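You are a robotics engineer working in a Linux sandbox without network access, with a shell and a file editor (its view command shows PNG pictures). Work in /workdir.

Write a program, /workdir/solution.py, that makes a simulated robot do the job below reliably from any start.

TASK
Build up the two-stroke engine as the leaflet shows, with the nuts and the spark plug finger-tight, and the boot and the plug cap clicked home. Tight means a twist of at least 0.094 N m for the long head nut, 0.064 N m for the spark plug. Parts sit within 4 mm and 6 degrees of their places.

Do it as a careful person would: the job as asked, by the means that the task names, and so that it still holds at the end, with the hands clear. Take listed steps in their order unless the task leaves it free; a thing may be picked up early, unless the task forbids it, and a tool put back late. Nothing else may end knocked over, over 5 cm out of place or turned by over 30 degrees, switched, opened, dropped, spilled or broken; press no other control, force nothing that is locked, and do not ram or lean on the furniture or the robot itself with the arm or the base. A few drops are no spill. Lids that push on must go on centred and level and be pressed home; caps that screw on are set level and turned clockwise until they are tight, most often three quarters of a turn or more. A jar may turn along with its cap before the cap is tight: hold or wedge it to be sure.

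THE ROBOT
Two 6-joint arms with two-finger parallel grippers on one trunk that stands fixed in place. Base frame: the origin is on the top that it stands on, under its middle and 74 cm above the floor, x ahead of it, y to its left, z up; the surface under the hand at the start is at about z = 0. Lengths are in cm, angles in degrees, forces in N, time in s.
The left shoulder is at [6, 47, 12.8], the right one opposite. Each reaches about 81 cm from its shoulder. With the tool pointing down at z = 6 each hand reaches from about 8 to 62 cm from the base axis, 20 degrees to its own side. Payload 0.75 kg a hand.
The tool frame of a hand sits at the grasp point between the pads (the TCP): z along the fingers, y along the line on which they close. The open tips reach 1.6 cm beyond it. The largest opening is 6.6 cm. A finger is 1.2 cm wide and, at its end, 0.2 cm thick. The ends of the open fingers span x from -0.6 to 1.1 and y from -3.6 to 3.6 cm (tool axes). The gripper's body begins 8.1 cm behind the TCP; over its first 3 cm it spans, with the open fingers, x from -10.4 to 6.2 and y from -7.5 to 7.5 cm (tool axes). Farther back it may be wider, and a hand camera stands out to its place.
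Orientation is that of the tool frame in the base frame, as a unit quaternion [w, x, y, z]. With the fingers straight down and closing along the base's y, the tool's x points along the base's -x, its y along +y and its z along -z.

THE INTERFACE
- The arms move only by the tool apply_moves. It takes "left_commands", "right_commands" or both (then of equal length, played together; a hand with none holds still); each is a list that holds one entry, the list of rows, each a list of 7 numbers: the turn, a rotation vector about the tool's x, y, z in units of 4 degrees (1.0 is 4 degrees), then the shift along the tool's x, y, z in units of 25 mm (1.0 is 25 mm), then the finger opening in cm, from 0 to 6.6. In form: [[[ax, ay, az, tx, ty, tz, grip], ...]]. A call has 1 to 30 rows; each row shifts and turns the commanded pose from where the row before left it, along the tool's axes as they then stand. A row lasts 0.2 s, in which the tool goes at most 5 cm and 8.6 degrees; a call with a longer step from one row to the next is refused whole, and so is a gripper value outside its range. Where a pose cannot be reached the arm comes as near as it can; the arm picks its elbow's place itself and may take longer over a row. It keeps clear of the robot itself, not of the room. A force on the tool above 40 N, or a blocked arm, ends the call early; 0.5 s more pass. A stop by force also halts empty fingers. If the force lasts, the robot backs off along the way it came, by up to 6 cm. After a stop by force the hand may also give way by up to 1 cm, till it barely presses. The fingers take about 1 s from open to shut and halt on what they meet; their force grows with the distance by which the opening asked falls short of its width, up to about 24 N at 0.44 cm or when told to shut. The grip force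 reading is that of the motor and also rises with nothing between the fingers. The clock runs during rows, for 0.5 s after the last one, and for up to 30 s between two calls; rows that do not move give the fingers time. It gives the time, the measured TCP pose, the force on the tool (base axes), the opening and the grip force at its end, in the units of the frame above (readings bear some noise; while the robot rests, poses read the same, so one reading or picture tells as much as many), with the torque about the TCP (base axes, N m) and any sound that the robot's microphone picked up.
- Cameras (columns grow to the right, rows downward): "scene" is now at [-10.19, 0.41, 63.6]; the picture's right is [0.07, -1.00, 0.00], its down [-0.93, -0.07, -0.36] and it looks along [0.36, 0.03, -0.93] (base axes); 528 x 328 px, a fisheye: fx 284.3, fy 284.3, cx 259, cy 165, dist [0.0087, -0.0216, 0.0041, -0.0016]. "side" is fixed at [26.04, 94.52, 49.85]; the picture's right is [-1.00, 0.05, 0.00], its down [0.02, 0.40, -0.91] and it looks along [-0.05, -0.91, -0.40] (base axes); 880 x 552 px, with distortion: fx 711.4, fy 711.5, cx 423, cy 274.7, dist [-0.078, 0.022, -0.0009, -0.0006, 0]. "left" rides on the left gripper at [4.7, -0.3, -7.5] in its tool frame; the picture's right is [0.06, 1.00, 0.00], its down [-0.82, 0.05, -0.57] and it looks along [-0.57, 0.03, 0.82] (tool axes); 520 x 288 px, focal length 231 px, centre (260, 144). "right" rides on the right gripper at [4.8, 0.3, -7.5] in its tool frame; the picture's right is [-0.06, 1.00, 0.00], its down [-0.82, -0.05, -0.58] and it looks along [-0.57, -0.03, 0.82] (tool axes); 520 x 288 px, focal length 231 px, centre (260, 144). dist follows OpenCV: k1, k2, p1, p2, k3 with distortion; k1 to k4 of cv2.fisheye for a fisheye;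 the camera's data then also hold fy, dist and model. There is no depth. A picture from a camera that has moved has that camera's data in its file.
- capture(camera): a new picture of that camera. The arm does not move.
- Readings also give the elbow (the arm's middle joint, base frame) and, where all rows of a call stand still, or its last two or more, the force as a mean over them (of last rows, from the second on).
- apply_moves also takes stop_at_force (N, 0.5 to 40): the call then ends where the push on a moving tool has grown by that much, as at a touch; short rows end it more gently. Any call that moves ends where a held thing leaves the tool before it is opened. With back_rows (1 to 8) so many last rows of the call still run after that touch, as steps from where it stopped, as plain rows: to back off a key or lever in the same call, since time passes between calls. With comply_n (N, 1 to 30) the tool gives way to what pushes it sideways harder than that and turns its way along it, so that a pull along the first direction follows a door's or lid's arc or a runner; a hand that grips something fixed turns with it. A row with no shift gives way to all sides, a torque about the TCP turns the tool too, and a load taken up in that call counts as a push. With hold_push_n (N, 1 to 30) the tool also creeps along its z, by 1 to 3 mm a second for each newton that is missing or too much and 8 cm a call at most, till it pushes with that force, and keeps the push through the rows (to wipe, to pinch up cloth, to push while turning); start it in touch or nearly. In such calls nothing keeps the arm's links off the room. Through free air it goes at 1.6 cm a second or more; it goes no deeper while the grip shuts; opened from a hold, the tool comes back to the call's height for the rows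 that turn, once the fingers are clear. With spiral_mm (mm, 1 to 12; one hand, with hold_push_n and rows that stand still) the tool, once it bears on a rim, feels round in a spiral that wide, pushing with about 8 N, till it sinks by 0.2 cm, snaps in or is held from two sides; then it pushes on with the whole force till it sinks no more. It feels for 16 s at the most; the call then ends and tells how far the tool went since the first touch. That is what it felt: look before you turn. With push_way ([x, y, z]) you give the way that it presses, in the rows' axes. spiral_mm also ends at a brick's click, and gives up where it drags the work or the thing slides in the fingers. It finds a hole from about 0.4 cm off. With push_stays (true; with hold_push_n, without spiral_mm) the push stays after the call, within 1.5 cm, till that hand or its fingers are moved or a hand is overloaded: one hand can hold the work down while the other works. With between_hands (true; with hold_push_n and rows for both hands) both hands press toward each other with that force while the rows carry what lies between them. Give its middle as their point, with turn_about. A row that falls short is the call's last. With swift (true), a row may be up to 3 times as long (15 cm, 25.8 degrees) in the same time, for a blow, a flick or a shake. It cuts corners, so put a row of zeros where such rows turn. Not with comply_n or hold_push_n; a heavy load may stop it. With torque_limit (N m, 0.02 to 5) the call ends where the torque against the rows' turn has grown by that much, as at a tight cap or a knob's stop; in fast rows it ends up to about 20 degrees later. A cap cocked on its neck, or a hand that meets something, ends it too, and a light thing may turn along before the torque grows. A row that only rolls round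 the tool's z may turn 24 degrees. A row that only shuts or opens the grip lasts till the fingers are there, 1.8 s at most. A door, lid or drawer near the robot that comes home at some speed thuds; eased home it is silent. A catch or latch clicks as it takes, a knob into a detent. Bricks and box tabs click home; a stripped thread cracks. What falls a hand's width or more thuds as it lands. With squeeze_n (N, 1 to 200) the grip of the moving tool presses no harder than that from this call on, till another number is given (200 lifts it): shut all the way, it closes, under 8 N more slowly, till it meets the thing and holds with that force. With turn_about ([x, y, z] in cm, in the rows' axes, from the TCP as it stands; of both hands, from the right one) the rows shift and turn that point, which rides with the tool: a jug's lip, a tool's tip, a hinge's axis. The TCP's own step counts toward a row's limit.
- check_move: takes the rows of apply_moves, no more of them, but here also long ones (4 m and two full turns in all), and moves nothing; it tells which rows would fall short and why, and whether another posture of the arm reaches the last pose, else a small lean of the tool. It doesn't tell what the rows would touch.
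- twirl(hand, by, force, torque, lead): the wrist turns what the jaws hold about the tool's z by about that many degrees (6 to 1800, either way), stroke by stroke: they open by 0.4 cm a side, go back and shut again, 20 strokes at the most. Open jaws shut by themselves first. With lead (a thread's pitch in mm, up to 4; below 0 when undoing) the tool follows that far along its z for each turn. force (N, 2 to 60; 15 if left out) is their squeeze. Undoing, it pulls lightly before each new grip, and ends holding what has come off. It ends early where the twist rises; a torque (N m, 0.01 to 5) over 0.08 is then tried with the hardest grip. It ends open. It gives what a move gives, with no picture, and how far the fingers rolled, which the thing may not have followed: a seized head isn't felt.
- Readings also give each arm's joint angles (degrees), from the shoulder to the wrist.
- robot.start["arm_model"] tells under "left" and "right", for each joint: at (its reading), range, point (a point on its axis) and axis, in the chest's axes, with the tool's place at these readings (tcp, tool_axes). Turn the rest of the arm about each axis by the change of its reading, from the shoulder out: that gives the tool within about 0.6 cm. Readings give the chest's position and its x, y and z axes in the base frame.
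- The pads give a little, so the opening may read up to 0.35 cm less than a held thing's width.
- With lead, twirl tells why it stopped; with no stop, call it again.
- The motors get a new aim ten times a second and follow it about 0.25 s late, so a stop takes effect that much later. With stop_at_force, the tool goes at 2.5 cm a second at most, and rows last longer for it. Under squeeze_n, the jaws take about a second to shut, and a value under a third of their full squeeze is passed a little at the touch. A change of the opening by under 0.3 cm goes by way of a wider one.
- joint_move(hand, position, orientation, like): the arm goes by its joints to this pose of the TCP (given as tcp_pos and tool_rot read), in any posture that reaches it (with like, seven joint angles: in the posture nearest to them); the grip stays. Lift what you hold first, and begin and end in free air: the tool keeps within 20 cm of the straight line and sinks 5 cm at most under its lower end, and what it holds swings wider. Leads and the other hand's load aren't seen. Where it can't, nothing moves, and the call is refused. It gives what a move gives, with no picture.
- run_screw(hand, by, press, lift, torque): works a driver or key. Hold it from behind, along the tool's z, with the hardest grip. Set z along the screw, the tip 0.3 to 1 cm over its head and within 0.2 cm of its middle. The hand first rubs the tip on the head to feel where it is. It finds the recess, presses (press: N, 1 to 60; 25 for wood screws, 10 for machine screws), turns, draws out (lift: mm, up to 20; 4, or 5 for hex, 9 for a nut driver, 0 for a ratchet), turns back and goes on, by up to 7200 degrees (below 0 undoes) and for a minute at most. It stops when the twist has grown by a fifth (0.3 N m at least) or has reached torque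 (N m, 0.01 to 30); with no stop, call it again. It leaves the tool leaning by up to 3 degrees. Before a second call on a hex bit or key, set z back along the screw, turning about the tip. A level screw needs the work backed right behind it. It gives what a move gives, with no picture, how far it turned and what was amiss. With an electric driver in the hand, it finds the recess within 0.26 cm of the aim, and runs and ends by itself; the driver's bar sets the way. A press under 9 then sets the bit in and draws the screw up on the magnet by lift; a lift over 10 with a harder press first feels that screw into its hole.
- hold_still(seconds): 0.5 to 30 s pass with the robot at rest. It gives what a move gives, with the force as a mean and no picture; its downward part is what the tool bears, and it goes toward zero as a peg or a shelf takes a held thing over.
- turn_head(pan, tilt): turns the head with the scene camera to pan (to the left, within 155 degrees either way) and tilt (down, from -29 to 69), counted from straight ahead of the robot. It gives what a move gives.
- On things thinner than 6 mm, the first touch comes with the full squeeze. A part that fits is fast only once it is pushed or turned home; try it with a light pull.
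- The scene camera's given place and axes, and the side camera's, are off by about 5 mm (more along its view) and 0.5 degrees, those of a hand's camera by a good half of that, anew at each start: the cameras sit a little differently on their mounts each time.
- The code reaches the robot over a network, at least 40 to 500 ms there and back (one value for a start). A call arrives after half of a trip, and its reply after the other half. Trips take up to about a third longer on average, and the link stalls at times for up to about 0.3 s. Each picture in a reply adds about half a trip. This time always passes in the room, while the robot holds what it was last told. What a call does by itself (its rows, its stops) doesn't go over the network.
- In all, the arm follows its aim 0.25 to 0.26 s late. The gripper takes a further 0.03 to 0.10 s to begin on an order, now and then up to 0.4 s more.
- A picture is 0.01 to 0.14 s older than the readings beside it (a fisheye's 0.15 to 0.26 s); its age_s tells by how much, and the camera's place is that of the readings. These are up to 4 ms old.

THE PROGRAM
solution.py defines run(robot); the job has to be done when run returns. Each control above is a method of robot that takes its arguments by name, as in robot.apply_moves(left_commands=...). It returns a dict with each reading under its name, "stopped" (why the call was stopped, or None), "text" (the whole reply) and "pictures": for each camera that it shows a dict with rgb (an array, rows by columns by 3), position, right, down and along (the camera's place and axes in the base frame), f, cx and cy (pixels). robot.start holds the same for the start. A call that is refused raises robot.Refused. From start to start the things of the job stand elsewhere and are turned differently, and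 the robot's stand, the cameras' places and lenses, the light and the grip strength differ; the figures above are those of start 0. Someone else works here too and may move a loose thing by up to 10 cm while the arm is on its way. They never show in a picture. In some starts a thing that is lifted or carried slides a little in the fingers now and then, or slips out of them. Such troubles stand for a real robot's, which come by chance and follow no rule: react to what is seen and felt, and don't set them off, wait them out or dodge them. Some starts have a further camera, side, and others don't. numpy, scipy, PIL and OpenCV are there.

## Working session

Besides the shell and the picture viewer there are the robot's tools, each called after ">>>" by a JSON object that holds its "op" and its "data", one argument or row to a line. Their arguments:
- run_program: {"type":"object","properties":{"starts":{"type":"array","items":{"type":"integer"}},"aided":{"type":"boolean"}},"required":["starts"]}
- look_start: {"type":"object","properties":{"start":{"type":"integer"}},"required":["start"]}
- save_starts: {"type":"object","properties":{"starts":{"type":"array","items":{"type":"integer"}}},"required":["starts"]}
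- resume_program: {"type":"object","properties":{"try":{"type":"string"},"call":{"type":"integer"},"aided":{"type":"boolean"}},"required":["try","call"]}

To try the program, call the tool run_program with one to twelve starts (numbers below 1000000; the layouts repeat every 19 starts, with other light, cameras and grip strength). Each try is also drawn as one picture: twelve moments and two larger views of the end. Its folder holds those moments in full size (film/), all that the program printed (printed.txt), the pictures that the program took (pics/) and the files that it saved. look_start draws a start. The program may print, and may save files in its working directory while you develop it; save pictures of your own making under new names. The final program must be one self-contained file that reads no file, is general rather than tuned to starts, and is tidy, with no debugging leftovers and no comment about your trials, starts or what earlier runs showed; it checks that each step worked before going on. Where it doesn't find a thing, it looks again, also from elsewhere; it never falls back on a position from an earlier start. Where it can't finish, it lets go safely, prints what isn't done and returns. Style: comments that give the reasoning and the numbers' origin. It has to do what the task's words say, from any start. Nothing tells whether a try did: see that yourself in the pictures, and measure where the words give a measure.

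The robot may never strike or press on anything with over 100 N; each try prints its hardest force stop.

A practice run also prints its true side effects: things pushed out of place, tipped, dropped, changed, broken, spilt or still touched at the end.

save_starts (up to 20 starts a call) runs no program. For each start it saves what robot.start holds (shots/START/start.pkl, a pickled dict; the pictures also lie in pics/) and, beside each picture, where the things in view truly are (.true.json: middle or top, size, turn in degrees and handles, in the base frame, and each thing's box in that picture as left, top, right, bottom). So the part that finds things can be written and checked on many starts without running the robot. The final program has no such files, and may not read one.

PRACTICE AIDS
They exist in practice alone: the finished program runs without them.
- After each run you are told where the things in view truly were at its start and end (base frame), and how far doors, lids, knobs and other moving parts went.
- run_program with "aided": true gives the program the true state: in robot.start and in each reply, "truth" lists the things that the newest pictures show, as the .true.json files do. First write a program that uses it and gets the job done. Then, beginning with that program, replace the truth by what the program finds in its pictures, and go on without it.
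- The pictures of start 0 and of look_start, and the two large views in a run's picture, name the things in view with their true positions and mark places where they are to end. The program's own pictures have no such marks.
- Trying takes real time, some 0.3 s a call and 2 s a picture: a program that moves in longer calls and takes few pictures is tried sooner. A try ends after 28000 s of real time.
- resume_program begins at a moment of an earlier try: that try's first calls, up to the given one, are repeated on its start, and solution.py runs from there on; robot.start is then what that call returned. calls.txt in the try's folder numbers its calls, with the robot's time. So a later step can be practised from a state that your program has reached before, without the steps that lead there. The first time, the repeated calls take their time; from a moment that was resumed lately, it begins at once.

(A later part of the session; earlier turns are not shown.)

>>> {"op": "run_program", "data": {
  "starts": [38,39,40,41,44,45,48,49,51,52,54,55],
  "aided": true
}}

```text
start 38: the simulator could not run this start; take another

start 39: the program ran to its end; ended at 1892 s after 527 calls; force stops 0; side effects: te nut3 is still touched; picture: runs/015_start39/film.png
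truly, at the start (base frame, cm): green base gasket middle [23.5, 31.5, 2.0], turned -90.0 degrees; finned cylinder barrel middle [44.7, 17.0, 4.0], turned 92.0 degrees; copper head gasket middle [35.0, 31.5, 2.0], turned -90.0 degrees; cylinder head middle [41.6, -34.1, 2.3], turned 50.0 degrees; thick head washer middle [22.0, -16.0, 2.0], turned -90.0 degrees; thick head washer middle [22.0, -21.0, 2.0], turned -90.0 degrees; thick head washer middle [22.0, -26.0, 2.0], turned -90.0 degrees; thick head washer middle [22.0, -31.0, 2.0], turned -90.0 degrees; reed valve block middle [27.0, 49.9, 2.4], turned 1.0 degrees; long head nut middle [20.4, 10.5, 2.1], turned 105.0 degrees; long head nut middle [11.7, -15.2, 1.2], turned 41.0 degrees; long head nut middle [16.0, -36.7, 1.2], turned 166.0 degrees; long head nut middle [27.6, -12.1, 2.1], turned 138.0 degrees; spark plug middle [39.5, -2.3, 4.3], turned 119.0 degrees; red plug cap middle [17.8, -19.8, 3.6], turned 89.0 degrees; rubber inlet boot middle [9.0, 15.4, 1.6], turned 34.0 degrees
truly, at the end (base frame, cm): green base gasket middle [29.6, 1.5, 11.4], turned 90.0 degrees; finned cylinder barrel middle [29.5, 0.8, 14.7], turned -90.0 degrees; copper head gasket middle [29.5, 1.6, 18.1], turned -89.0 degrees; cylinder head middle [29.5, 1.6, 19.6], turned -90.0 degrees; thick head washer middle [31.5, 4.0, 21.1], turned 172.0 degrees; thick head washer middle [27.3, -1.0, 21.1], turned 172.0 degrees; thick head washer middle [31.5, -1.0, 21.1], turned -96.0 degrees; thick head washer middle [27.3, 4.0, 21.1], turned 58.0 degrees; reed valve block middle [29.4, 9.9, 8.7], turned 90.0 degrees; long head nut middle [20.4, 10.5, 2.1], turned 105.0 degrees; long head nut middle [31.6, 4.0, 22.4], turned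 48.0 degrees; long head nut middle [27.4, -1.0, 22.4], turned -32.0 degrees; long head nut middle [31.6, -1.0, 23.1], turned 151.0 degrees; spark plug middle [39.5, -2.3, 4.3], turned 119.0 degrees; red plug cap middle [17.8, -19.8, 3.6], turned 89.0 degrees; rubber inlet boot middle [29.4, 9.9, 11.5], turned 123.0 degrees
TIME UP
calls 527 clock 1891.7 real 4802 cpu 248 MB 528

start 40: the simulator could not run this start; take another

start 41: the simulator could not run this start; take another

start 44: the program ran to its end; ended at 1792 s after 565 calls; force stops 0; side effects: te nut3 is still touched; picture: runs/015_start44/film.png
truly, at the start (base frame, cm): green base gasket middle [28.5, 36.5, 2.0], turned -90.0 degrees; finned cylinder barrel middle [37.7, 25.7, 4.2], turned 18.0 degrees; copper head gasket middle [40.0, 36.5, 2.0], turned -90.0 degrees; cylinder head middle [19.3, -25.3, 2.0], turned 126.0 degrees; thick head washer middle [27.0, -11.0, 2.0], turned -90.0 degrees; thick head washer middle [27.0, -16.0, 2.0], turned -90.0 degrees; thick head washer middle [27.0, -21.0, 2.0], turned -90.0 degrees; thick head washer middle [27.0, -26.0, 2.0], turned -90.0 degrees; reed valve block middle [26.7, 48.8, 2.1], turned -173.0 degrees; long head nut middle [44.0, -39.9, 1.2], turned 154.0 degrees; long head nut middle [50.7, -1.5, 1.2], turned 70.0 degrees; long head nut middle [32.7, -12.5, 2.1], turned 52.0 degrees; long head nut middle [48.1, -15.0, 2.1], turned 89.0 degrees; spark plug middle [46.6, -1.1, 4.3], turned 76.0 degrees; red plug cap middle [51.8, -32.7, 2.7], turned -1.0 degrees; rubber inlet boot middle [24.1, 16.1, 2.5], turned -158.0 degrees
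truly, at the end (base frame, cm): green base gasket middle [34.5, 6.5, 11.4], turned -91.0 degrees; finned cylinder barrel middle [34.5, 5.6, 14.7], turned -90.0 degrees; copper head gasket middle [34.6, 6.4, 18.1], turned -90.0 degrees; cylinder head middle [34.6, 6.5, 19.6], turned -90.0 degrees; thick head washer middle [36.6, 9.0, 21.1], turned 176.0 degrees; thick head washer middle [32.4, 3.9, 21.1], turned 17.0 degrees; thick head washer middle [36.6, 3.9, 21.1], turned 88.0 degrees; thick head washer middle [32.4, 8.9, 21.1], turned -86.0 degrees; reed valve block middle [34.6, 14.8, 8.7], turned 90.0 degrees; long head nut middle [32.4, 4.0, 22.4], turned 61.0 degrees; long head nut middle [36.6, 9.0, 22.4], turned 97.0 degrees; long head nut middle [32.7, -12.5, 2.1], turned 51.0 degrees; long head nut middle [36.6, 4.0, 22.9], turned -155.0 degrees; spark plug middle [46.6, -1.1, 4.3], turned 76.0 degrees; red plug cap middle [51.8, -32.7, 2.7], turned -1.0 degrees; rubber inlet boot middle [34.6, 14.8, 11.5], turned 155.0 degrees
TIME UP
calls 565 clock 1791.8 real 4812 cpu 237 MB 544

start 45: the program ran to its end; ended at 1714 s after 564 calls; force stops 0; side effects: te nut0 is still touched; picture: runs/015_start45/film.png
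truly, at the start (base frame, cm): green base gasket middle [23.5, 31.5, 2.0], turned -90.0 degrees; finned cylinder barrel middle [43.0, 22.7, 4.2], turned 97.0 degrees; copper head gasket middle [35.0, 31.5, 2.0], turned -90.0 degrees; cylinder head middle [24.0, -44.6, 1.4], turned -160.0 degrees; thick head washer middle [22.0, -16.0, 2.0], turned -90.0 degrees; thick head washer middle [22.0, -21.0, 2.0], turned -90.0 degrees; thick head washer middle [22.0, -26.0, 2.0], turned -90.0 degrees; thick head washer middle [22.0, -31.0, 2.0], turned -90.0 degrees; reed valve block middle [15.9, 27.2, 2.4], turned -28.0 degrees; long head nut middle [39.4, -20.3, 2.1], turned -103.0 degrees; long head nut middle [31.5, -13.6, 2.1], turned -13.0 degrees; long head nut middle [38.9, 4.1, 2.1], turned 100.0 degrees; long head nut middle [36.7, -12.1, 2.1], turned -126.0 degrees; spark plug middle [46.9, -10.4, 1.6], turned 108.0 degrees; red plug cap middle [48.5, -27.9, 2.7], turned 10.0 degrees; rubber inlet boot middle [42.9, -6.2, 2.5], turned 4.0 degrees
truly, at the end (base frame, cm): green base gasket middle [29.6, 1.4, 11.4], turned 91.0 degrees; finned cylinder barrel middle [29.6, 0.6, 14.7], turned -90.0 degrees; copper head gasket middle [29.5, 1.3, 18.1], turned -90.0 degrees; cylinder head middle [29.6, 1.5, 19.6], turned 90.0 degrees; thick head washer middle [31.7, 3.8, 21.1], turned 36.0 degrees; thick head washer middle [27.4, -1.1, 21.1], turned -119.0 degrees; thick head washer middle [31.7, -1.2, 21.1], turned -95.0 degrees; thick head washer middle [27.5, 3.8, 21.1], turned 27.0 degrees; reed valve block middle [29.5, 9.8, 8.7], turned 90.0 degrees; long head nut middle [31.7, -1.1, 22.9], turned -155.0 degrees; long head nut middle [27.5, -1.1, 22.4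], turned -3.0 degrees; long head nut middle [31.7, 3.9, 22.4], turned 152.0 degrees; long head nut middle [36.7, -12.1, 2.1], turned -126.0 degrees; spark plug middle [46.9, -10.4, 1.6], turned 108.0 degrees; red plug cap middle [48.5, -27.9, 2.7], turned 10.0 degrees; rubber inlet boot middle [29.5, 9.8, 11.5], turned -21.0 degrees
TIME UP
calls 564 clock 1714.1 real 4816 cpu 232 MB 498

start 48: the simulator could not run this start; take another

start 49: the program ran to its end; ended at 1836 s after 592 calls; force stops 0; side effects: te nut3 is still touched; picture: runs/015_start49/film.png
truly, at the start (base frame, cm): green base gasket middle [28.5, 36.5, 2.0], turned -90.0 degrees; finned cylinder barrel middle [18.2, 31.1, 3.7], turned 109.0 degrees; copper head gasket middle [40.0, 36.5, 2.0], turned -90.0 degrees; cylinder head middle [15.7, -4.2, 1.4], turned 21.0 degrees; thick head washer middle [27.0, -11.0, 2.0], turned -90.0 degrees; thick head washer middle [27.0, -16.0, 2.0], turned -90.0 degrees; thick head washer middle [27.0, -21.0, 2.0], turned -90.0 degrees; thick head washer middle [27.0, -26.0, 2.0], turned -90.0 degrees; reed valve block middle [31.2, 46.2, 2.4], turned 59.0 degrees; long head nut middle [50.4, -14.1, 1.2], turned 72.0 degrees; long head nut middle [45.3, -19.9, 2.1], turned -88.0 degrees; long head nut middle [8.2, -18.6, 1.2], turned 146.0 degrees; long head nut middle [44.0, -35.3, 1.2], turned 25.0 degrees; spark plug middle [44.5, -23.0, 4.3], turned -105.0 degrees; red plug cap middle [52.6, -26.2, 2.7], turned -8.0 degrees; rubber inlet boot middle [51.3, 21.8, 1.6], turned 83.0 degrees
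truly, at the end (base frame, cm): green base gasket middle [34.5, 6.6, 11.4], turned -90.0 degrees; finned cylinder barrel middle [34.4, 5.7, 14.7], turned -90.0 degrees; copper head gasket middle [34.5, 6.5, 18.1], turned -89.0 degrees; cylinder head middle [34.5, 6.6, 19.6], turned -90.0 degrees; thick head washer middle [36.6, 9.1, 21.1], turned 177.0 degrees; thick head washer middle [32.4, 4.0, 21.1], turned 11.0 degrees; thick head washer middle [36.5, 4.0, 21.1], turned -120.0 degrees; thick head washer middle [32.4, 9.1, 21.1], turned 73.0 degrees; reed valve block middle [34.4, 14.9, 8.7], turned -90.0 degrees; long head nut middle [32.4, 4.0, 22.4], turned 100.0 degrees; long head nut middle [45.3, -19.9, 2.1], turned -88.0 degrees; long head nut middle [36.6, 9.0, 22.4], turned -179.0 degrees; long head nut middle [36.6, 4.0, 23.0], turned 133.0 degrees; spark plug middle [44.5, -23.0, 4.3], turned -105.0 degrees; red plug cap middle [52.6, -26.2, 2.7], turned -8.0 degrees; rubber inlet boot middle [34.4, 14.9, 11.5], turned 14.0 degrees
TIME UP
calls 592 clock 1835.4 real 4802 cpu 221 MB 483

start 51: the program ran to its end; ended at 1822 s after 559 calls; force stops 0; side effects: te nut3 is still touched; picture: runs/015_start51/film.png
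truly, at the start (base frame, cm): green base gasket middle [28.5, 36.5, 2.0], turned -90.0 degrees; finned cylinder barrel middle [48.1, 11.7, 4.2], turned -68.0 degrees; copper head gasket middle [40.0, 36.5, 2.0], turned -90.0 degrees; cylinder head middle [40.5, -40.3, 1.4], turned 81.0 degrees; thick head washer middle [27.0, -11.0, 2.0], turned -90.0 degrees; thick head washer middle [27.0, -16.0, 2.0], turned -90.0 degrees; thick head washer middle [27.0, -21.0, 2.0], turned -90.0 degrees; thick head washer middle [27.0, -26.0, 2.0], turned -90.0 degrees; reed valve block middle [24.5, 23.4, 3.3], turned 21.0 degrees; long head nut middle [5.9, -18.7, 1.2], turned 141.0 degrees; long head nut middle [20.9, -12.5, 1.2], turned 126.0 degrees; long head nut middle [20.6, -9.1, 0.7], turned -90.0 degrees; long head nut middle [44.5, -22.0, 2.1], turned -62.0 degrees; spark plug middle [54.7, -22.8, 0.8], turned -80.0 degrees; red plug cap middle [24.2, -4.5, 3.6], turned -109.0 degrees; rubber inlet boot middle [13.8, 18.5, 1.6], turned 34.0 degrees
truly, at the end (base frame, cm): green base gasket middle [34.5, 6.6, 11.4], turned -91.0 degrees; finned cylinder barrel middle [34.4, 5.8, 14.7], turned -90.0 degrees; copper head gasket middle [34.4, 6.6, 18.1], turned -90.0 degrees; cylinder head middle [34.5, 6.5, 19.6], turned 89.0 degrees; thick head washer middle [36.6, 9.0, 21.1], turned -170.0 degrees; thick head washer middle [32.3, 4.0, 21.1], turned 155.0 degrees; thick head washer middle [36.5, 4.0, 21.1], turned 167.0 degrees; thick head washer middle [32.4, 9.0, 21.1], turned -2.0 degrees; reed valve block middle [34.6, 14.8, 8.7], turned -90.0 degrees; long head nut middle [36.6, 9.0, 22.4], turned 176.0 degrees; long head nut middle [32.4, 4.0, 22.4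], turned 88.0 degrees; long head nut middle [36.6, 4.0, 22.4], turned -38.0 degrees; long head nut middle [32.4, 9.0, 23.0], turned -99.0 degrees; spark plug middle [54.7, -22.8, 0.8], turned -80.0 degrees; red plug cap middle [24.2, -4.5, 3.6], turned -109.0 degrees; rubber inlet boot middle [34.6, 14.8, 11.5], turned -169.0 degrees
TIME UP
calls 559 clock 1821.6 real 4800 cpu 226 MB 502

start 52: the program ran to its end; ended at 1733 s after 551 calls; force stops 0; side effects: te nut0 is still touched; picture: runs/015_start52/film.png
truly, at the start (base frame, cm): green base gasket middle [28.5, 36.5, 2.0], turned -90.0 degrees; finned cylinder barrel middle [41.0, 24.7, 4.2], turned -90.0 degrees; copper head gasket middle [40.0, 36.5, 2.0], turned -90.0 degrees; cylinder head middle [46.1, -23.2, 2.3], turned -133.0 degrees; thick head washer middle [27.0, -11.0, 2.0], turned -90.0 degrees; thick head washer middle [27.0, -16.0, 2.0], turned -90.0 degrees; thick head washer middle [27.0, -21.0, 2.0], turned -90.0 degrees; thick head washer middle [27.0, -26.0, 2.0], turned -90.0 degrees; reed valve block middle [20.9, 26.3, 2.4], turned 162.0 degrees; long head nut middle [27.8, -30.0, 2.1], turned 149.0 degrees; long head nut middle [24.8, 7.3, 2.1], turned -38.0 degrees; long head nut middle [44.9, -1.2, 2.1], turned -49.0 degrees; long head nut middle [12.6, -3.6, 1.2], turned -176.0 degrees; spark plug middle [31.6, -36.6, 3.4], turned 8.0 degrees; red plug cap middle [23.1, -37.6, 2.7], turned -70.0 degrees; rubber inlet boot middle [51.7, 29.6, 1.6], turned -1.0 degrees
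truly, at the end (base frame, cm): green base gasket middle [34.5, 6.5, 11.4], turned -90.0 degrees; finned cylinder barrel middle [34.4, 5.7, 14.7], turned -90.0 degrees; copper head gasket middle [34.4, 6.5, 18.1], turned -90.0 degrees; cylinder head middle [34.6, 6.7, 19.6], turned -90.0 degrees; thick head washer middle [36.6, 9.0, 21.1], turned -173.0 degrees; thick head washer middle [36.6, 4.0, 21.1], turned 69.0 degrees; reed valve block middle [34.5, 15.0, 8.7], turned -91.0 degrees; long head nut middle [36.6, 4.0, 22.8], turned -89.0 degrees; long head nut middle [32.4, 4.0, 22.4], turned -146.0 degrees; long head nut middle [44.9, -1.2, 2.1], turned -49.0 degrees; long head nut middle [36.6, 9.0, 22.4], turned 119.0 degrees; spark plug middle [31.6, -36.6, 3.4], turned 8.0 degrees; red plug cap middle [23.1, -37.6, 2.7], turned -70.0 degrees; rubber inlet boot middle [34.5, 15.0, 11.5], turned 3.0 degrees; crankcase middle [34.5, 6.5, 11.5], turned -90.0 degrees; engine job board middle [35.5, 6.5, 1.8], turned -90.0 degrees
truly, parts that move: oil drum pump crank turns from 0 (shut) to 340 (open) degrees: 0 at the start, 0 to 0 on the way, 0 at the end
nut: the right arm stopped: out of reach
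TIME UP
calls 551 clock 1732.7 real 4816 cpu 215 MB 446

start 54: the simulator could not run this start; take another

start 55: the simulator could not run this start; take another
```

```bash
cd /workdir; sed -n '1,36p' /tmp/top.txt; echo ...; sed -n '200,212p' /tmp/top.txt; ls runs | grep 015; ls runs/015_start38 2>/dev/null; cat /tmp/mock_a.txt | grep -v "let go" | cut -c1-260 | tail -50
```

```text
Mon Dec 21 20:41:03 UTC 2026
Mem:            3987         270        3816          13          50        3717
%CPU   RSS CMD
 0.4 13752 /process_api --firecracker-init --addr 0.0.0.0:2024 --max-ws-buffer-size 32768 --block-lo
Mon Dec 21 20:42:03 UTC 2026
Mem:            3987         976        2930          13         301        3011
%CPU   RSS CMD
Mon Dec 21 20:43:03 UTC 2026
Mem:            3987        2008        1846          13         354        1978
%CPU   RSS CMD
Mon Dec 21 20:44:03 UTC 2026
Mem:            3987        2960         827          13         422        1026
%CPU   RSS CMD
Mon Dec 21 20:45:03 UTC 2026
Mem:            3987        3676         122          13         413         311
%CPU   RSS CMD
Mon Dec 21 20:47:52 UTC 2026
Mem:            3987        3734         316          13         120         252
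%CPU   RSS CMD
...
Mem:            3987        2473        1543          13         188        1513
%CPU   RSS CMD
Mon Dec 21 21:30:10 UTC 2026
Mem:            3987        2457        1573          13         159        1529
%CPU   RSS CMD
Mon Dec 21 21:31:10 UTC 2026
Mem:            3987        2469        1553          13         175        1517
015_start38
015_start39
015_start40
015_start41
015_start44
015_start45
015_start48
015_start49
015_start51
015_start52
015_start54
015_start55
dbg
log.txt
pics
printed.txt
replies.txt
solution.py
      MOCK[129] green gasket SLID [-0.2   0.    0.03]
      MOCK[169] barrel SLID [-0.07  0.    0.1 ]
```

```bash
cd /workdir; for s in 39 44 45 49 51 52; do echo == $s; grep -E "=====" runs/015_start$s/log.txt | awk '{printf "%s %s %s/%s; ", $4,$1,$2,$NF}'; echo; grep -E "MISHAP" runs/015_start$s/log.txt; done
```

```text
== 39
reed [64 261s]/1386; boot [104 415s]/1634; green [129 491s]/1776; barrel [158 584s]/1928; copper [217 777s]/2271; head [242 855s]/2408; washer [264 929s]/2561; washer [286 1004s]/2730; washer [313 1091s]/2871; washer [339 1172s]/3008; nut [360 1244s]/3160; nut [436 1530s]/4025; nut [508 1823s]/4706; 
== 44
reed [62 171s]/1384; boot [92 272s]/1561; green [114 332s]/1681; barrel [148 426s]/1846; copper [181 525s]/2034; head [206 596s]/2157; washer [235 686s]/2343; washer [259 771s]/2493; washer [294 870s]/2796; washer [319 940s]/2937; nut [345 1013s]/3086; nut [435 1328s]/3835; nut [512 1610s]/4471; 
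== 45
reed [58 188s]/1333; boot [80 263s]/1441; green [106 337s]/1572; barrel [134 416s]/1703; copper [167 504s]/1899; head [192 572s]/2009; washer [228 670s]/2198; washer [257 753s]/2388; washer [284 828s]/2551; washer [319 915s]/2745; nut [345 986s]/2900; nut [416 1278s]/3822; nut [525 1596s]/4579; 
== 49
reed [56 157s]/1338; boot [80 235s]/1458; green [103 305s]/1582; barrel [129 382s]/1718; copper [161 476s]/1900; head [188 554s]/2032; washer [214 633s]/2185; washer [241 718s]/2327; washer [278 820s]/2587; washer [300 885s]/2746; nut [325 956s]/2900; nut [382 1175s]/3403; nut [498 1562s]/4356; 
== 51
reed [57 142s]/1319; boot [82 227s]/1445; green [104 288s]/1553; barrel [130 366s]/1679; copper [172 479s]/1908; head [200 556s]/2033; washer [230 640s]/2179; washer [258 735s]/2316; washer [284 812s]/2479; washer [308 879s]/2602; nut [330 942s]/2750; nut [382 1163s]/3340; nut [459 1456s]/4015; nut [534 1744s]/4684; 
== 52
reed [49 126s]/1315; boot [72 206s]/1434; green [94 268s]/1551; barrel [124 354s]/1699; copper [171 479s]/1964; head [198 555s]/2095; washer [236 662s]/2353; washer [266 759s]/2516; washer [292 834s]/2666; washer [318 906s]/2810; nut [341 972s]/2981; nut [404 1212s]/3699; nut [486 1511s]/4409; 
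[526 1630s] MISHAP Trouble('the right arm stopped: out of reach') ['build_in', 'run', 'let_go', 'line', 'follow', 'send']
```

```bash
cd /workdir; cut -c1-190 runs/015_start39/log.txt | grep -v -E "checkpoint|stock" | sed -n 1,150p
```

```text
[46 157s] seed barrel [45.48 16.81 3.93] tilt 15 5 fill 0.77 score 0.36 False
[46 157s] seed head [ 42.23 -34.35 2.26] tilt 1 5 fill 0.77 score 0.33 False
[46 157s] seed reed block [27.88 49.84 2.32] tilt 136 4 fill 0.44 score 0.38 False
[46 157s] seed plug cap [ 18.49 -19.96 3.63] tilt 0 5 fill 0.50 score 0.64 False
[46 157s] seed boot [ 9.83 15.27 1.6 ] tilt 1 4 fill 1.00 score 0.74 False
[46 157s] seed spark plug [40.22 -2.53 4.21] tilt 0 5 fill 0.73 score 0.35 False
[46 157s] seed nut [ 12.45 -15.34 1.08] tilt 1 5 fill 1.00 score 0.35 False
[46 157s] seed nut [6.02 1.32 0.61] tilt 90 4 fill 0.79 score 0.13 False
[46 157s] seed nut [21.17 10.32 2.05] tilt 1 5 fill 0.72 score 0.32 False
[46 157s] seed nut [ 16.65 -36.91 1.11] tilt 1 3 fill 0.63 score 0.30 False
[46 157s] seed nut [ 28.29 -12.29 2.04] tilt 3 4 fill 0.53 score 0.22 False
[64 261s] seed reed block [27.84 49.81 2.31] tilt 133 5 fill 0.44 score 0.51 True
[64 261s] seed nut [6. 1.5 0.61] tilt 90 4 fill 0.78 score 0.14 False
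[64 261s] seed nut [ 28.28 -12.32 2.03] tilt 0 5 fill 0.58 score 0.35 True
[64 261s] seed nut [ 16.61 -36.93 1.21] tilt 1 5 fill 0.57 score 0.39 True
[64 261s] seed nut [21.17 10.34 2.01] tilt 1 5 fill 0.56 score 0.34 True
[64 261s] ===== reed block (0, 0) real 1386
[64 261s] plan reed block left [22.91 12.82] lean 90 final False [6.6 6.6] (array([38.28, 20. , 2.18]), 72)
[66 286s] make_out reed block 0.7 [27.8 50. 2.26] [([27.0, 49.9, 2.4], 1.0, 136)]
[68 292s] make_out reed block 0.56 [27.82 49.92 2.33] [([27.0, 49.9, 2.4], 1.0, 136)]
[71 302s] width 4.49 33.1 of 4.48 [ 0.05 -0.02 -0.01 0.12 -0.21 -0.34]
[73 307s] in hand 0.6 [27.79 49.89 7.46] 136.5 [([26.9, 50.0, 7.5], 1.0, 136)] w 4.49
[73 307s] plan reed block left [ inf 12.42] lean 93 final False [0. 6.6] (array([38.28, 20. , 2.18]), 72)
[76 323s] in hand 0.69 [36.08 20.06 6.98] 72.1 [([35.3, 20.3, 7.0], -90.0, 71)] w 4.49
[83 344s] set down 0.72 [35.98 19.95 2.96] 72.5 [([35.2, 20.2, 3.0], -90.0, 72)]
[83 344s] plan reed block left [5.06] lean 55 final True [6.6 5.28] 
[85 353s] make_out reed block 0.6 [35.99 19.95 2.99] [([35.2, 20.2, 3.0], -90.0, 72)]
[87 359s] make_out reed block 0.63 [35.99 19.95 3. ] [([35.2, 20.2, 3.0], -90.0, 72)]
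[90 371s] width 4.47 33.5 of 4.48 [-0. -0.01 -0.01 -0.51 -0.31 -0.08]
[92 375s] in hand 0.65 [36.02 20.01 7.92] 71.7 [([35.2, 20.2, 7.9], -90.0, 72)] w 4.47
[92 375s] plan reed block left [4.59] lean 54 final True [0. 5.27] 
[94 386s] in hand 0.72 [30.23 9.68 12.54] 0.2 [([29.5, 9.9, 12.6], 91.0, 1)] w 4.47
[96 393s] in hand 0.74 [30.25 9.6 11.56] 0.2 [([29.5, 9.8, 11.6], 91.0, 1)] w 4.47
[98 400s] aim 0 [-0.02 0.03 0.04 0.45 -0.02 0.21]
[99 403s] lower 2.0 0 [-0.02 0.06 1.95 0.35 -0.05 -0.04]
[100 406s] lower 0.29 0 [ 0.04 -0.03 0.26 0.1 -0.3 -0.17]
[104 415s] make_out reed block 0.78 [30.28 9.63 8.55] [([29.5, 9.8, 8.7], 91.0, 0)]
[104 415s] seated [ 0.09 -0.13 0.03] 0.4 [([29.5, 9.8, 8.7], 91.0, 0)]
[104 415s] ===== boot (0, 0) real 1634
[104 415s] plan boot left [0.84] lean 25 final True [5.6 4.5] 
[106 423s] make_out boot 0.81 [ 9.77 15.32 1.57] [([9.0, 15.4, 1.6], 34.0, 0)]
[108 429s] make_out boot 0.83 [ 9.77 15.32 1.58] [([9.0, 15.4, 1.6], 34.0, 0)]
[112 442s] width 3.1 33.0 of 3.2 [ 0.02 -0.02 -0.02 -0.13 0.17 0. ]
[114 446s] in hand 0.85 [ 9.7 15.5 6.53] 1.3 [([9.0, 15.5, 6.6], 34.0, 0)] w 3.1
[114 446s] plan boot left [0.44] lean 26 final True [0. 4.4] 
[117 459s] in hand 0.82 [30.31 9.59 13.89] 0.3 [([29.7, 9.8, 13.7], 123.0, 0)] w 3.1
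[119 465s] in hand 0.79 [30.48 9.52 13.25] 0.8 [([29.8, 9.7, 13.1], 123.0, 1)] w 3.1
[121 472s] aim 0 [-0.02 0.05 0.08 0.06 -0.06 -0.49]
[122 475s] lower 0.45 0 [-0.01 0.09 0.82 -0.06 0.18 -1.92]
[123 477s] lower 0.45 2.0 [ 0.04 0.03 0.43 0.12 0.31 -1.84]
[124 480s] lower 0.2 0 [-0.08 0.02 0.15 -0.03 0.28 -0.23]
[125 482s]  heard: snap
[125 482s] press 4 [-0.02 0.03 0.06 0.04 -0.14 -0.13] True
[129 491s] make_out boot 0.83 [30.29 9.64 11.6 ] [([29.6, 9.9, 11.5], 122.0, 0)]
[129 491s] seated [ 0.02 0.01 -0. ] 0.4 [([29.6, 9.9, 11.5], 122.0, 0)]
[129 491s] ===== green gasket (0, 0) real 1776
[129 491s] plan green gasket left [2.58] lean 35 final True [6.6 6.6] 
[131 500s] make_out green gasket 0.9 [24.25 31.36 2.02] [([23.5, 31.5, 2.0], -90.0, 0)]
[133 506s] make_out green gasket 0.9 [24.25 31.38 2.02] [([23.5, 31.5, 2.0], -90.0, 0)]
[136 516s] width 5.67 32.5 of 5.8 [ 0.02 0.07 -0. 0.11 0.05 -0.03]
[138 520s] in hand 0.76 [24.28 31.28 7. ] 0.7 [([23.5, 31.4, 7.0], -90.0, 0)] w 5.67
[138 520s] plan green gasket left [0.5] lean 34 final True [0. 6.6] 
[141 535s] in hand 0.76 [30.32 1.48 23.54] 0.4 [([29.7, 1.7, 23.5], 90.0, 0)] w 5.67
[143 541s] in hand 0.76 [30.24 1.37 22.86] 0.3 [([29.6, 1.6, 22.8], 90.0, 0)] w 5.67
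[148 556s] aim 0 [-0.03 0.05 -0.01 0.05 0.19 0.05]
[149 559s] lower 10.35 0 [ 0.06 -0.07 10.54 0.56 0.47 0.05]
[150 562s] lower 8.84 0 [-0.07 -0.18 8.96 -0.39 -0.09 0.01]
[151 566s] lower 7.26 0 [ 0. 0.04 7.29 -0.27 -0.16 -0.06]
[152 569s] lower 5.59 0 [-0.06 0.01 5.7 -0.2 0.07 -0.13]
[153 573s] lower 4.0 0 [ 0.03 -0.04 4.12 -0.18 -0.27 -0.24]
[154 576s] lower 3 0 [ 0.1 -0.1 3.08 -0.26 -0.23 0.06]
[158 584s] make_out green gasket 0.61 [30.27 1.3 11.34] [([29.6, 1.5, 11.4], 90.0, 0)]
[158 584s] seated [ 0.12 -0.1 -0.08] 0.2 [([29.6, 1.5, 11.4], 90.0, 0)]
[158 584s] ===== barrel (0, 0) real 1928
[158 584s] plan barrel left [ inf 10.46] lean 15 final False [6.6 6.6] (array([38. , 20.8 , 0.88]), 0)
[160 599s] make_out barrel 0.9 [45.44 16.84 4.02] [([44.7, 17.0, 4.0], 92.0, 15)]
[162 605s] make_out barrel 0.87 [45.44 16.83 4.02] [([44.7, 17.0, 4.0], 92.0, 15)]
[167 620s] width 5.78 33.3 of 5.8 [ 0.03 -0.05 0.03 -0.29 -0.03 0.19]
[169 624s] in hand 0.77 [45.39 16.69 8.69] 16.3 [([44.6, 16.9, 8.7], 92.0, 16)] w 5.78
[169 624s] plan barrel left [ inf 7.69] lean 14 final False [0. 6.6] (array([36. , 20.8 , 0.88]), 0)
[172 641s] in hand 0.73 [35.82 19.97 8.28] 0.3 [([35.2, 20.1, 8.2], -90.0, 1)] w 5.78
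[179 661s] set down 0.86 [35.84 20.01 4.29] 0.5 [([35.2, 20.2, 4.2], -90.0, 0)]
[179 661s] plan barrel left [0.84] lean 25 final True [6.6 6.6] 
[181 670s] make_out barrel 0.91 [35.87 20.02 4.29] [([35.2, 20.2, 4.2], -90.0, 0)]
[183 676s] make_out barrel 0.89 [35.89 20.03 4.28] [([35.2, 20.2, 4.2], -90.0, 0)]
[190 696s] width 5.78 32.7 of 5.8 [-0.01 -0.02 0.04 -0.14 -0.46 0.01]
[192 700s] in hand 0.8 [35.93 19.93 9.22] 0.9 [([35.2, 20.1, 9.1], -89.0, 0)] w 5.78
[192 700s] plan barrel left [0.46] lean 24 final True [0. 6.6] 
[195 714s] in hand 0.78 [30.24 0.38 26.96] 0.4 [([29.7, 0.7, 26.9], -90.0, 0)] w 5.78
[197 721s] in hand 0.78 [30.01 0.59 25.93] 0.1 [([29.5, 0.8, 25.9], -90.0, 1)] w 5.78
[202 736s] aim 0 [-0.01 -0.03 0. 0.12 0.17 -0.07]
[203 739s] lower 10.15 0 [-0.05 0.05 10.62 0.59 0.32 -0.44]
[204 741s] lower 10.15 2.0 [-0.03 -0.04 10.02 1.22 0.76 -0.25]
[205 745s] lower 8.3 0 [-0. -0.19 8.04 0.14 0.39 0.06]
[206 748s] lower 6.33 0 [ 0.03 -0.15 6.3 -0.08 0.06 -0. ]
[207 751s] lower 4.58 0 [-0.02 -0.12 4.54 -0.23 0.25 0.13]
[208 755s] lower 2.83 0 [ 0.05 -0.23 3.19 -0.4 -0.25 -0.19]
[209 758s] lower 2.83 2.0 [-0.02 0.01 2.7 0.04 0.02 -0.05]
[210 762s] lower 0.98 0 [ 0.07 -0.11 1.36 -0.37 -0.17 0.28]
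[211 764s] lower 0.98 2.0 [-0.02 -0.01 0.93 0.08 0.07 0.08]
[212 767s] lower 0 0 [-0.02 -0.17 0.29 -0.49 -0.02 0.09]
[213 769s] lower 0 2.0 [ 0.03 0.02 0.07 -0.09 -0.18 -0.01]
[217 777s] make_out barrel 0.89 [30.15 0.66 14.8 ] [([29.5, 0.8, 14.7], -90.0, 0)]
[217 777s] seated [ 0.01 0.03 -0.04] 0.9 [([29.5, 0.8, 14.7], -90.0, 0)]
[217 777s] ===== copper gasket (0, 0) real 2271
[217 777s] plan copper gasket left [2.41] lean 25 final True [6.6 6.6] 
[219 787s] make_out copper gasket 0.95 [35.77 31.35 2.01] [([35.0, 31.5, 2.0], -90.0, 0)]
[221 792s] make_out copper gasket 0.94 [35.77 31.34 2.04] [([35.0, 31.5, 2.0], -90.0, 0)]
[226 808s] width 5.68 32.5 of 5.8 [-0. -0.04 -0.02 -0.63 -0.05 0.06]
[228 812s] in hand 0.89 [35.75 31.3 7.12] 0.2 [([35.0, 31.5, 7.1], -90.0, 0)] w 5.68
[228 812s] plan copper gasket left [0.45] lean 24 final True [0. 6.6] 
[231 825s]  jumped copper gasket 0.36 0.79 [-0.02 -0.04 0.38 0.7 -3.46 0.66]
[231 825s] in hand 0.79 [30.18 1.33 23.28] 3.4 [([29.6, 1.5, 23.2], -91.0, 4)] w 5.67
[233 830s] in hand 0.82 [30.02 1.38 22.77] 0.3 [([29.4, 1.6, 22.7], -90.0, 0)] w 5.67
[235 838s] aim 0 [-0.06 0.03 0.04 -0.02 -0.11 -0.01]
[236 840s] lower 3.55 0 [-0.03 -0.01 3.61 -0.01 -0.13 0.08]
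[237 844s] lower 1.91 0 [0.03 0.1 1.75 0.14 0.17 0.03]
[238 847s] lower 1 0 [-0.02 0.09 0.82 0.16 0.09 -0.02]
[242 855s] make_out copper gasket 0.77 [30.19 1.35 18.21] [([29.5, 1.6, 18.1], -89.0, 0)]
[242 855s] seated [ 0.02 -0.05 0.02] 0.2 [([29.5, 1.6, 18.1], -89.0, 0)]
[242 855s] ===== head (0, 0) real 2408
[242 855s] plan head right [4.04] lean 25 final True [6.6 6.6] 
[245 872s] make_out head 0.75 [ 42.16 -34.31 2.26] [([41.6, -34.1, 2.3], 50.0, 0)]
[247 878s] make_out head 0.75 [ 42.18 -34.31 2.23] [([41.6, -34.1, 2.3], 50.0, 0)]
[250 888s] width 5.77 32.5 of 5.75 [-0.05 0.02 -0.06 -0.23 0.32 -0.11]
[252 892s] in hand 0.74 [ 42.17 -34.39 6.88] 0.4 [([41.6, -34.1, 6.9], 50.0, 1)] w 5.77
[252 892s] plan head right [0.47] lean 24 final True [0. 6.6] 
[254 903s]  jumped head 0.35 0.77 [ 0.01 -0.05 0.53 -0.53 0.41 -0.3 ]
[254 903s] in hand 0.77 [30.19 1.09 25.01] 0.6 [([29.6, 1.2, 25.0], -90.0, 1)] w 5.77
[256 908s] in hand 0.77 [30.22 1.4 23.93] 0.3 [([29.6, 1.5, 23.9], -90.0, 0)] w 5.77
[256 908s] aim 0 [ 0.05 -0.01 0.09 -0.24 -0.09 0.09]
[257 913s] lower 3.35 0 [ 0. 0.06 3.67 -0.79 0.52 0.12]
[258 916s] lower 3.35 2.0 [ 0.03 0.05 2.42 -1.24 0.53 -0.1 ]
[259 919s] lower 0.72 0 [ 0.01 0.12 0.25 -0.31 0.25 0.05]
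[260 921s] lower 0 0 [ 0.04 0.11 -0.09 -0.09 0.05 0.06]
[264 929s] make_out head 0.75 [30.24 1.5 19.61] [([29.6, 1.6, 19.6], -90.0, 0)]
[264 929s] seated [ 0.11 0.1 -0.09] 0.8 [([29.6, 1.6, 19.6], -90.0, 0)]
[264 929s] ===== washer (2.1, 2.5) real 2561
[264 929s] plan washer right [2.56] lean 25 final True [3.89 2.79] 
[266 943s] make_out washer 0.9 [ 22.59 -16.15 1.95] [([22.0, -16.0, 2.0], -90.0, 0)]
[268 950s] make_out washer 0.92 [ 22.6 -16.16 1.95] [([22.0, -16.0, 2.0], -90.0, 0)]
[271 960s] width 1.38 33.0 of 1.49 [-0.03 0.06 -0.01 0.27 -0.29 -0.37]
[273 964s] in hand 0.92 [ 22.65 -16.31 6.91] 0.6 [([22.1, -16.1, 6.9], -90.0, 0)] w 1.38
[273 964s] plan washer right [1.35] lean 26 final True [0. 2.68] 
[275 974s] in hand 0.8 [32.21 3.7 24.08] 0.4 [([31.6, 3.9, 24.0], 179.0, 1)] w 1.38
[277 979s] in hand 0.85 [32.18 3.89 22.41] 0.6 [([31.5, 4.1, 22.4], 179.0, 0)] w 1.38
[281 992s] aim 0 [ 0.01 -0.01 -0.03 -0.64 0.33 -0.5 ]
[282 994s] lower 0.55 0 [ 0.03 -0.1 0.62 -1.25 -0.31 1.5 ]
[286 1004s] make_out washer 0.79 [32.23 3.84 21.27] [([31.6, 4.0, 21.1], 173.0, 0)]
[286 1004s] seated [-0.07 -0.01 -0. ] 0.0 [([31.6, 4.0, 21.1], 173.0, 0)]
```

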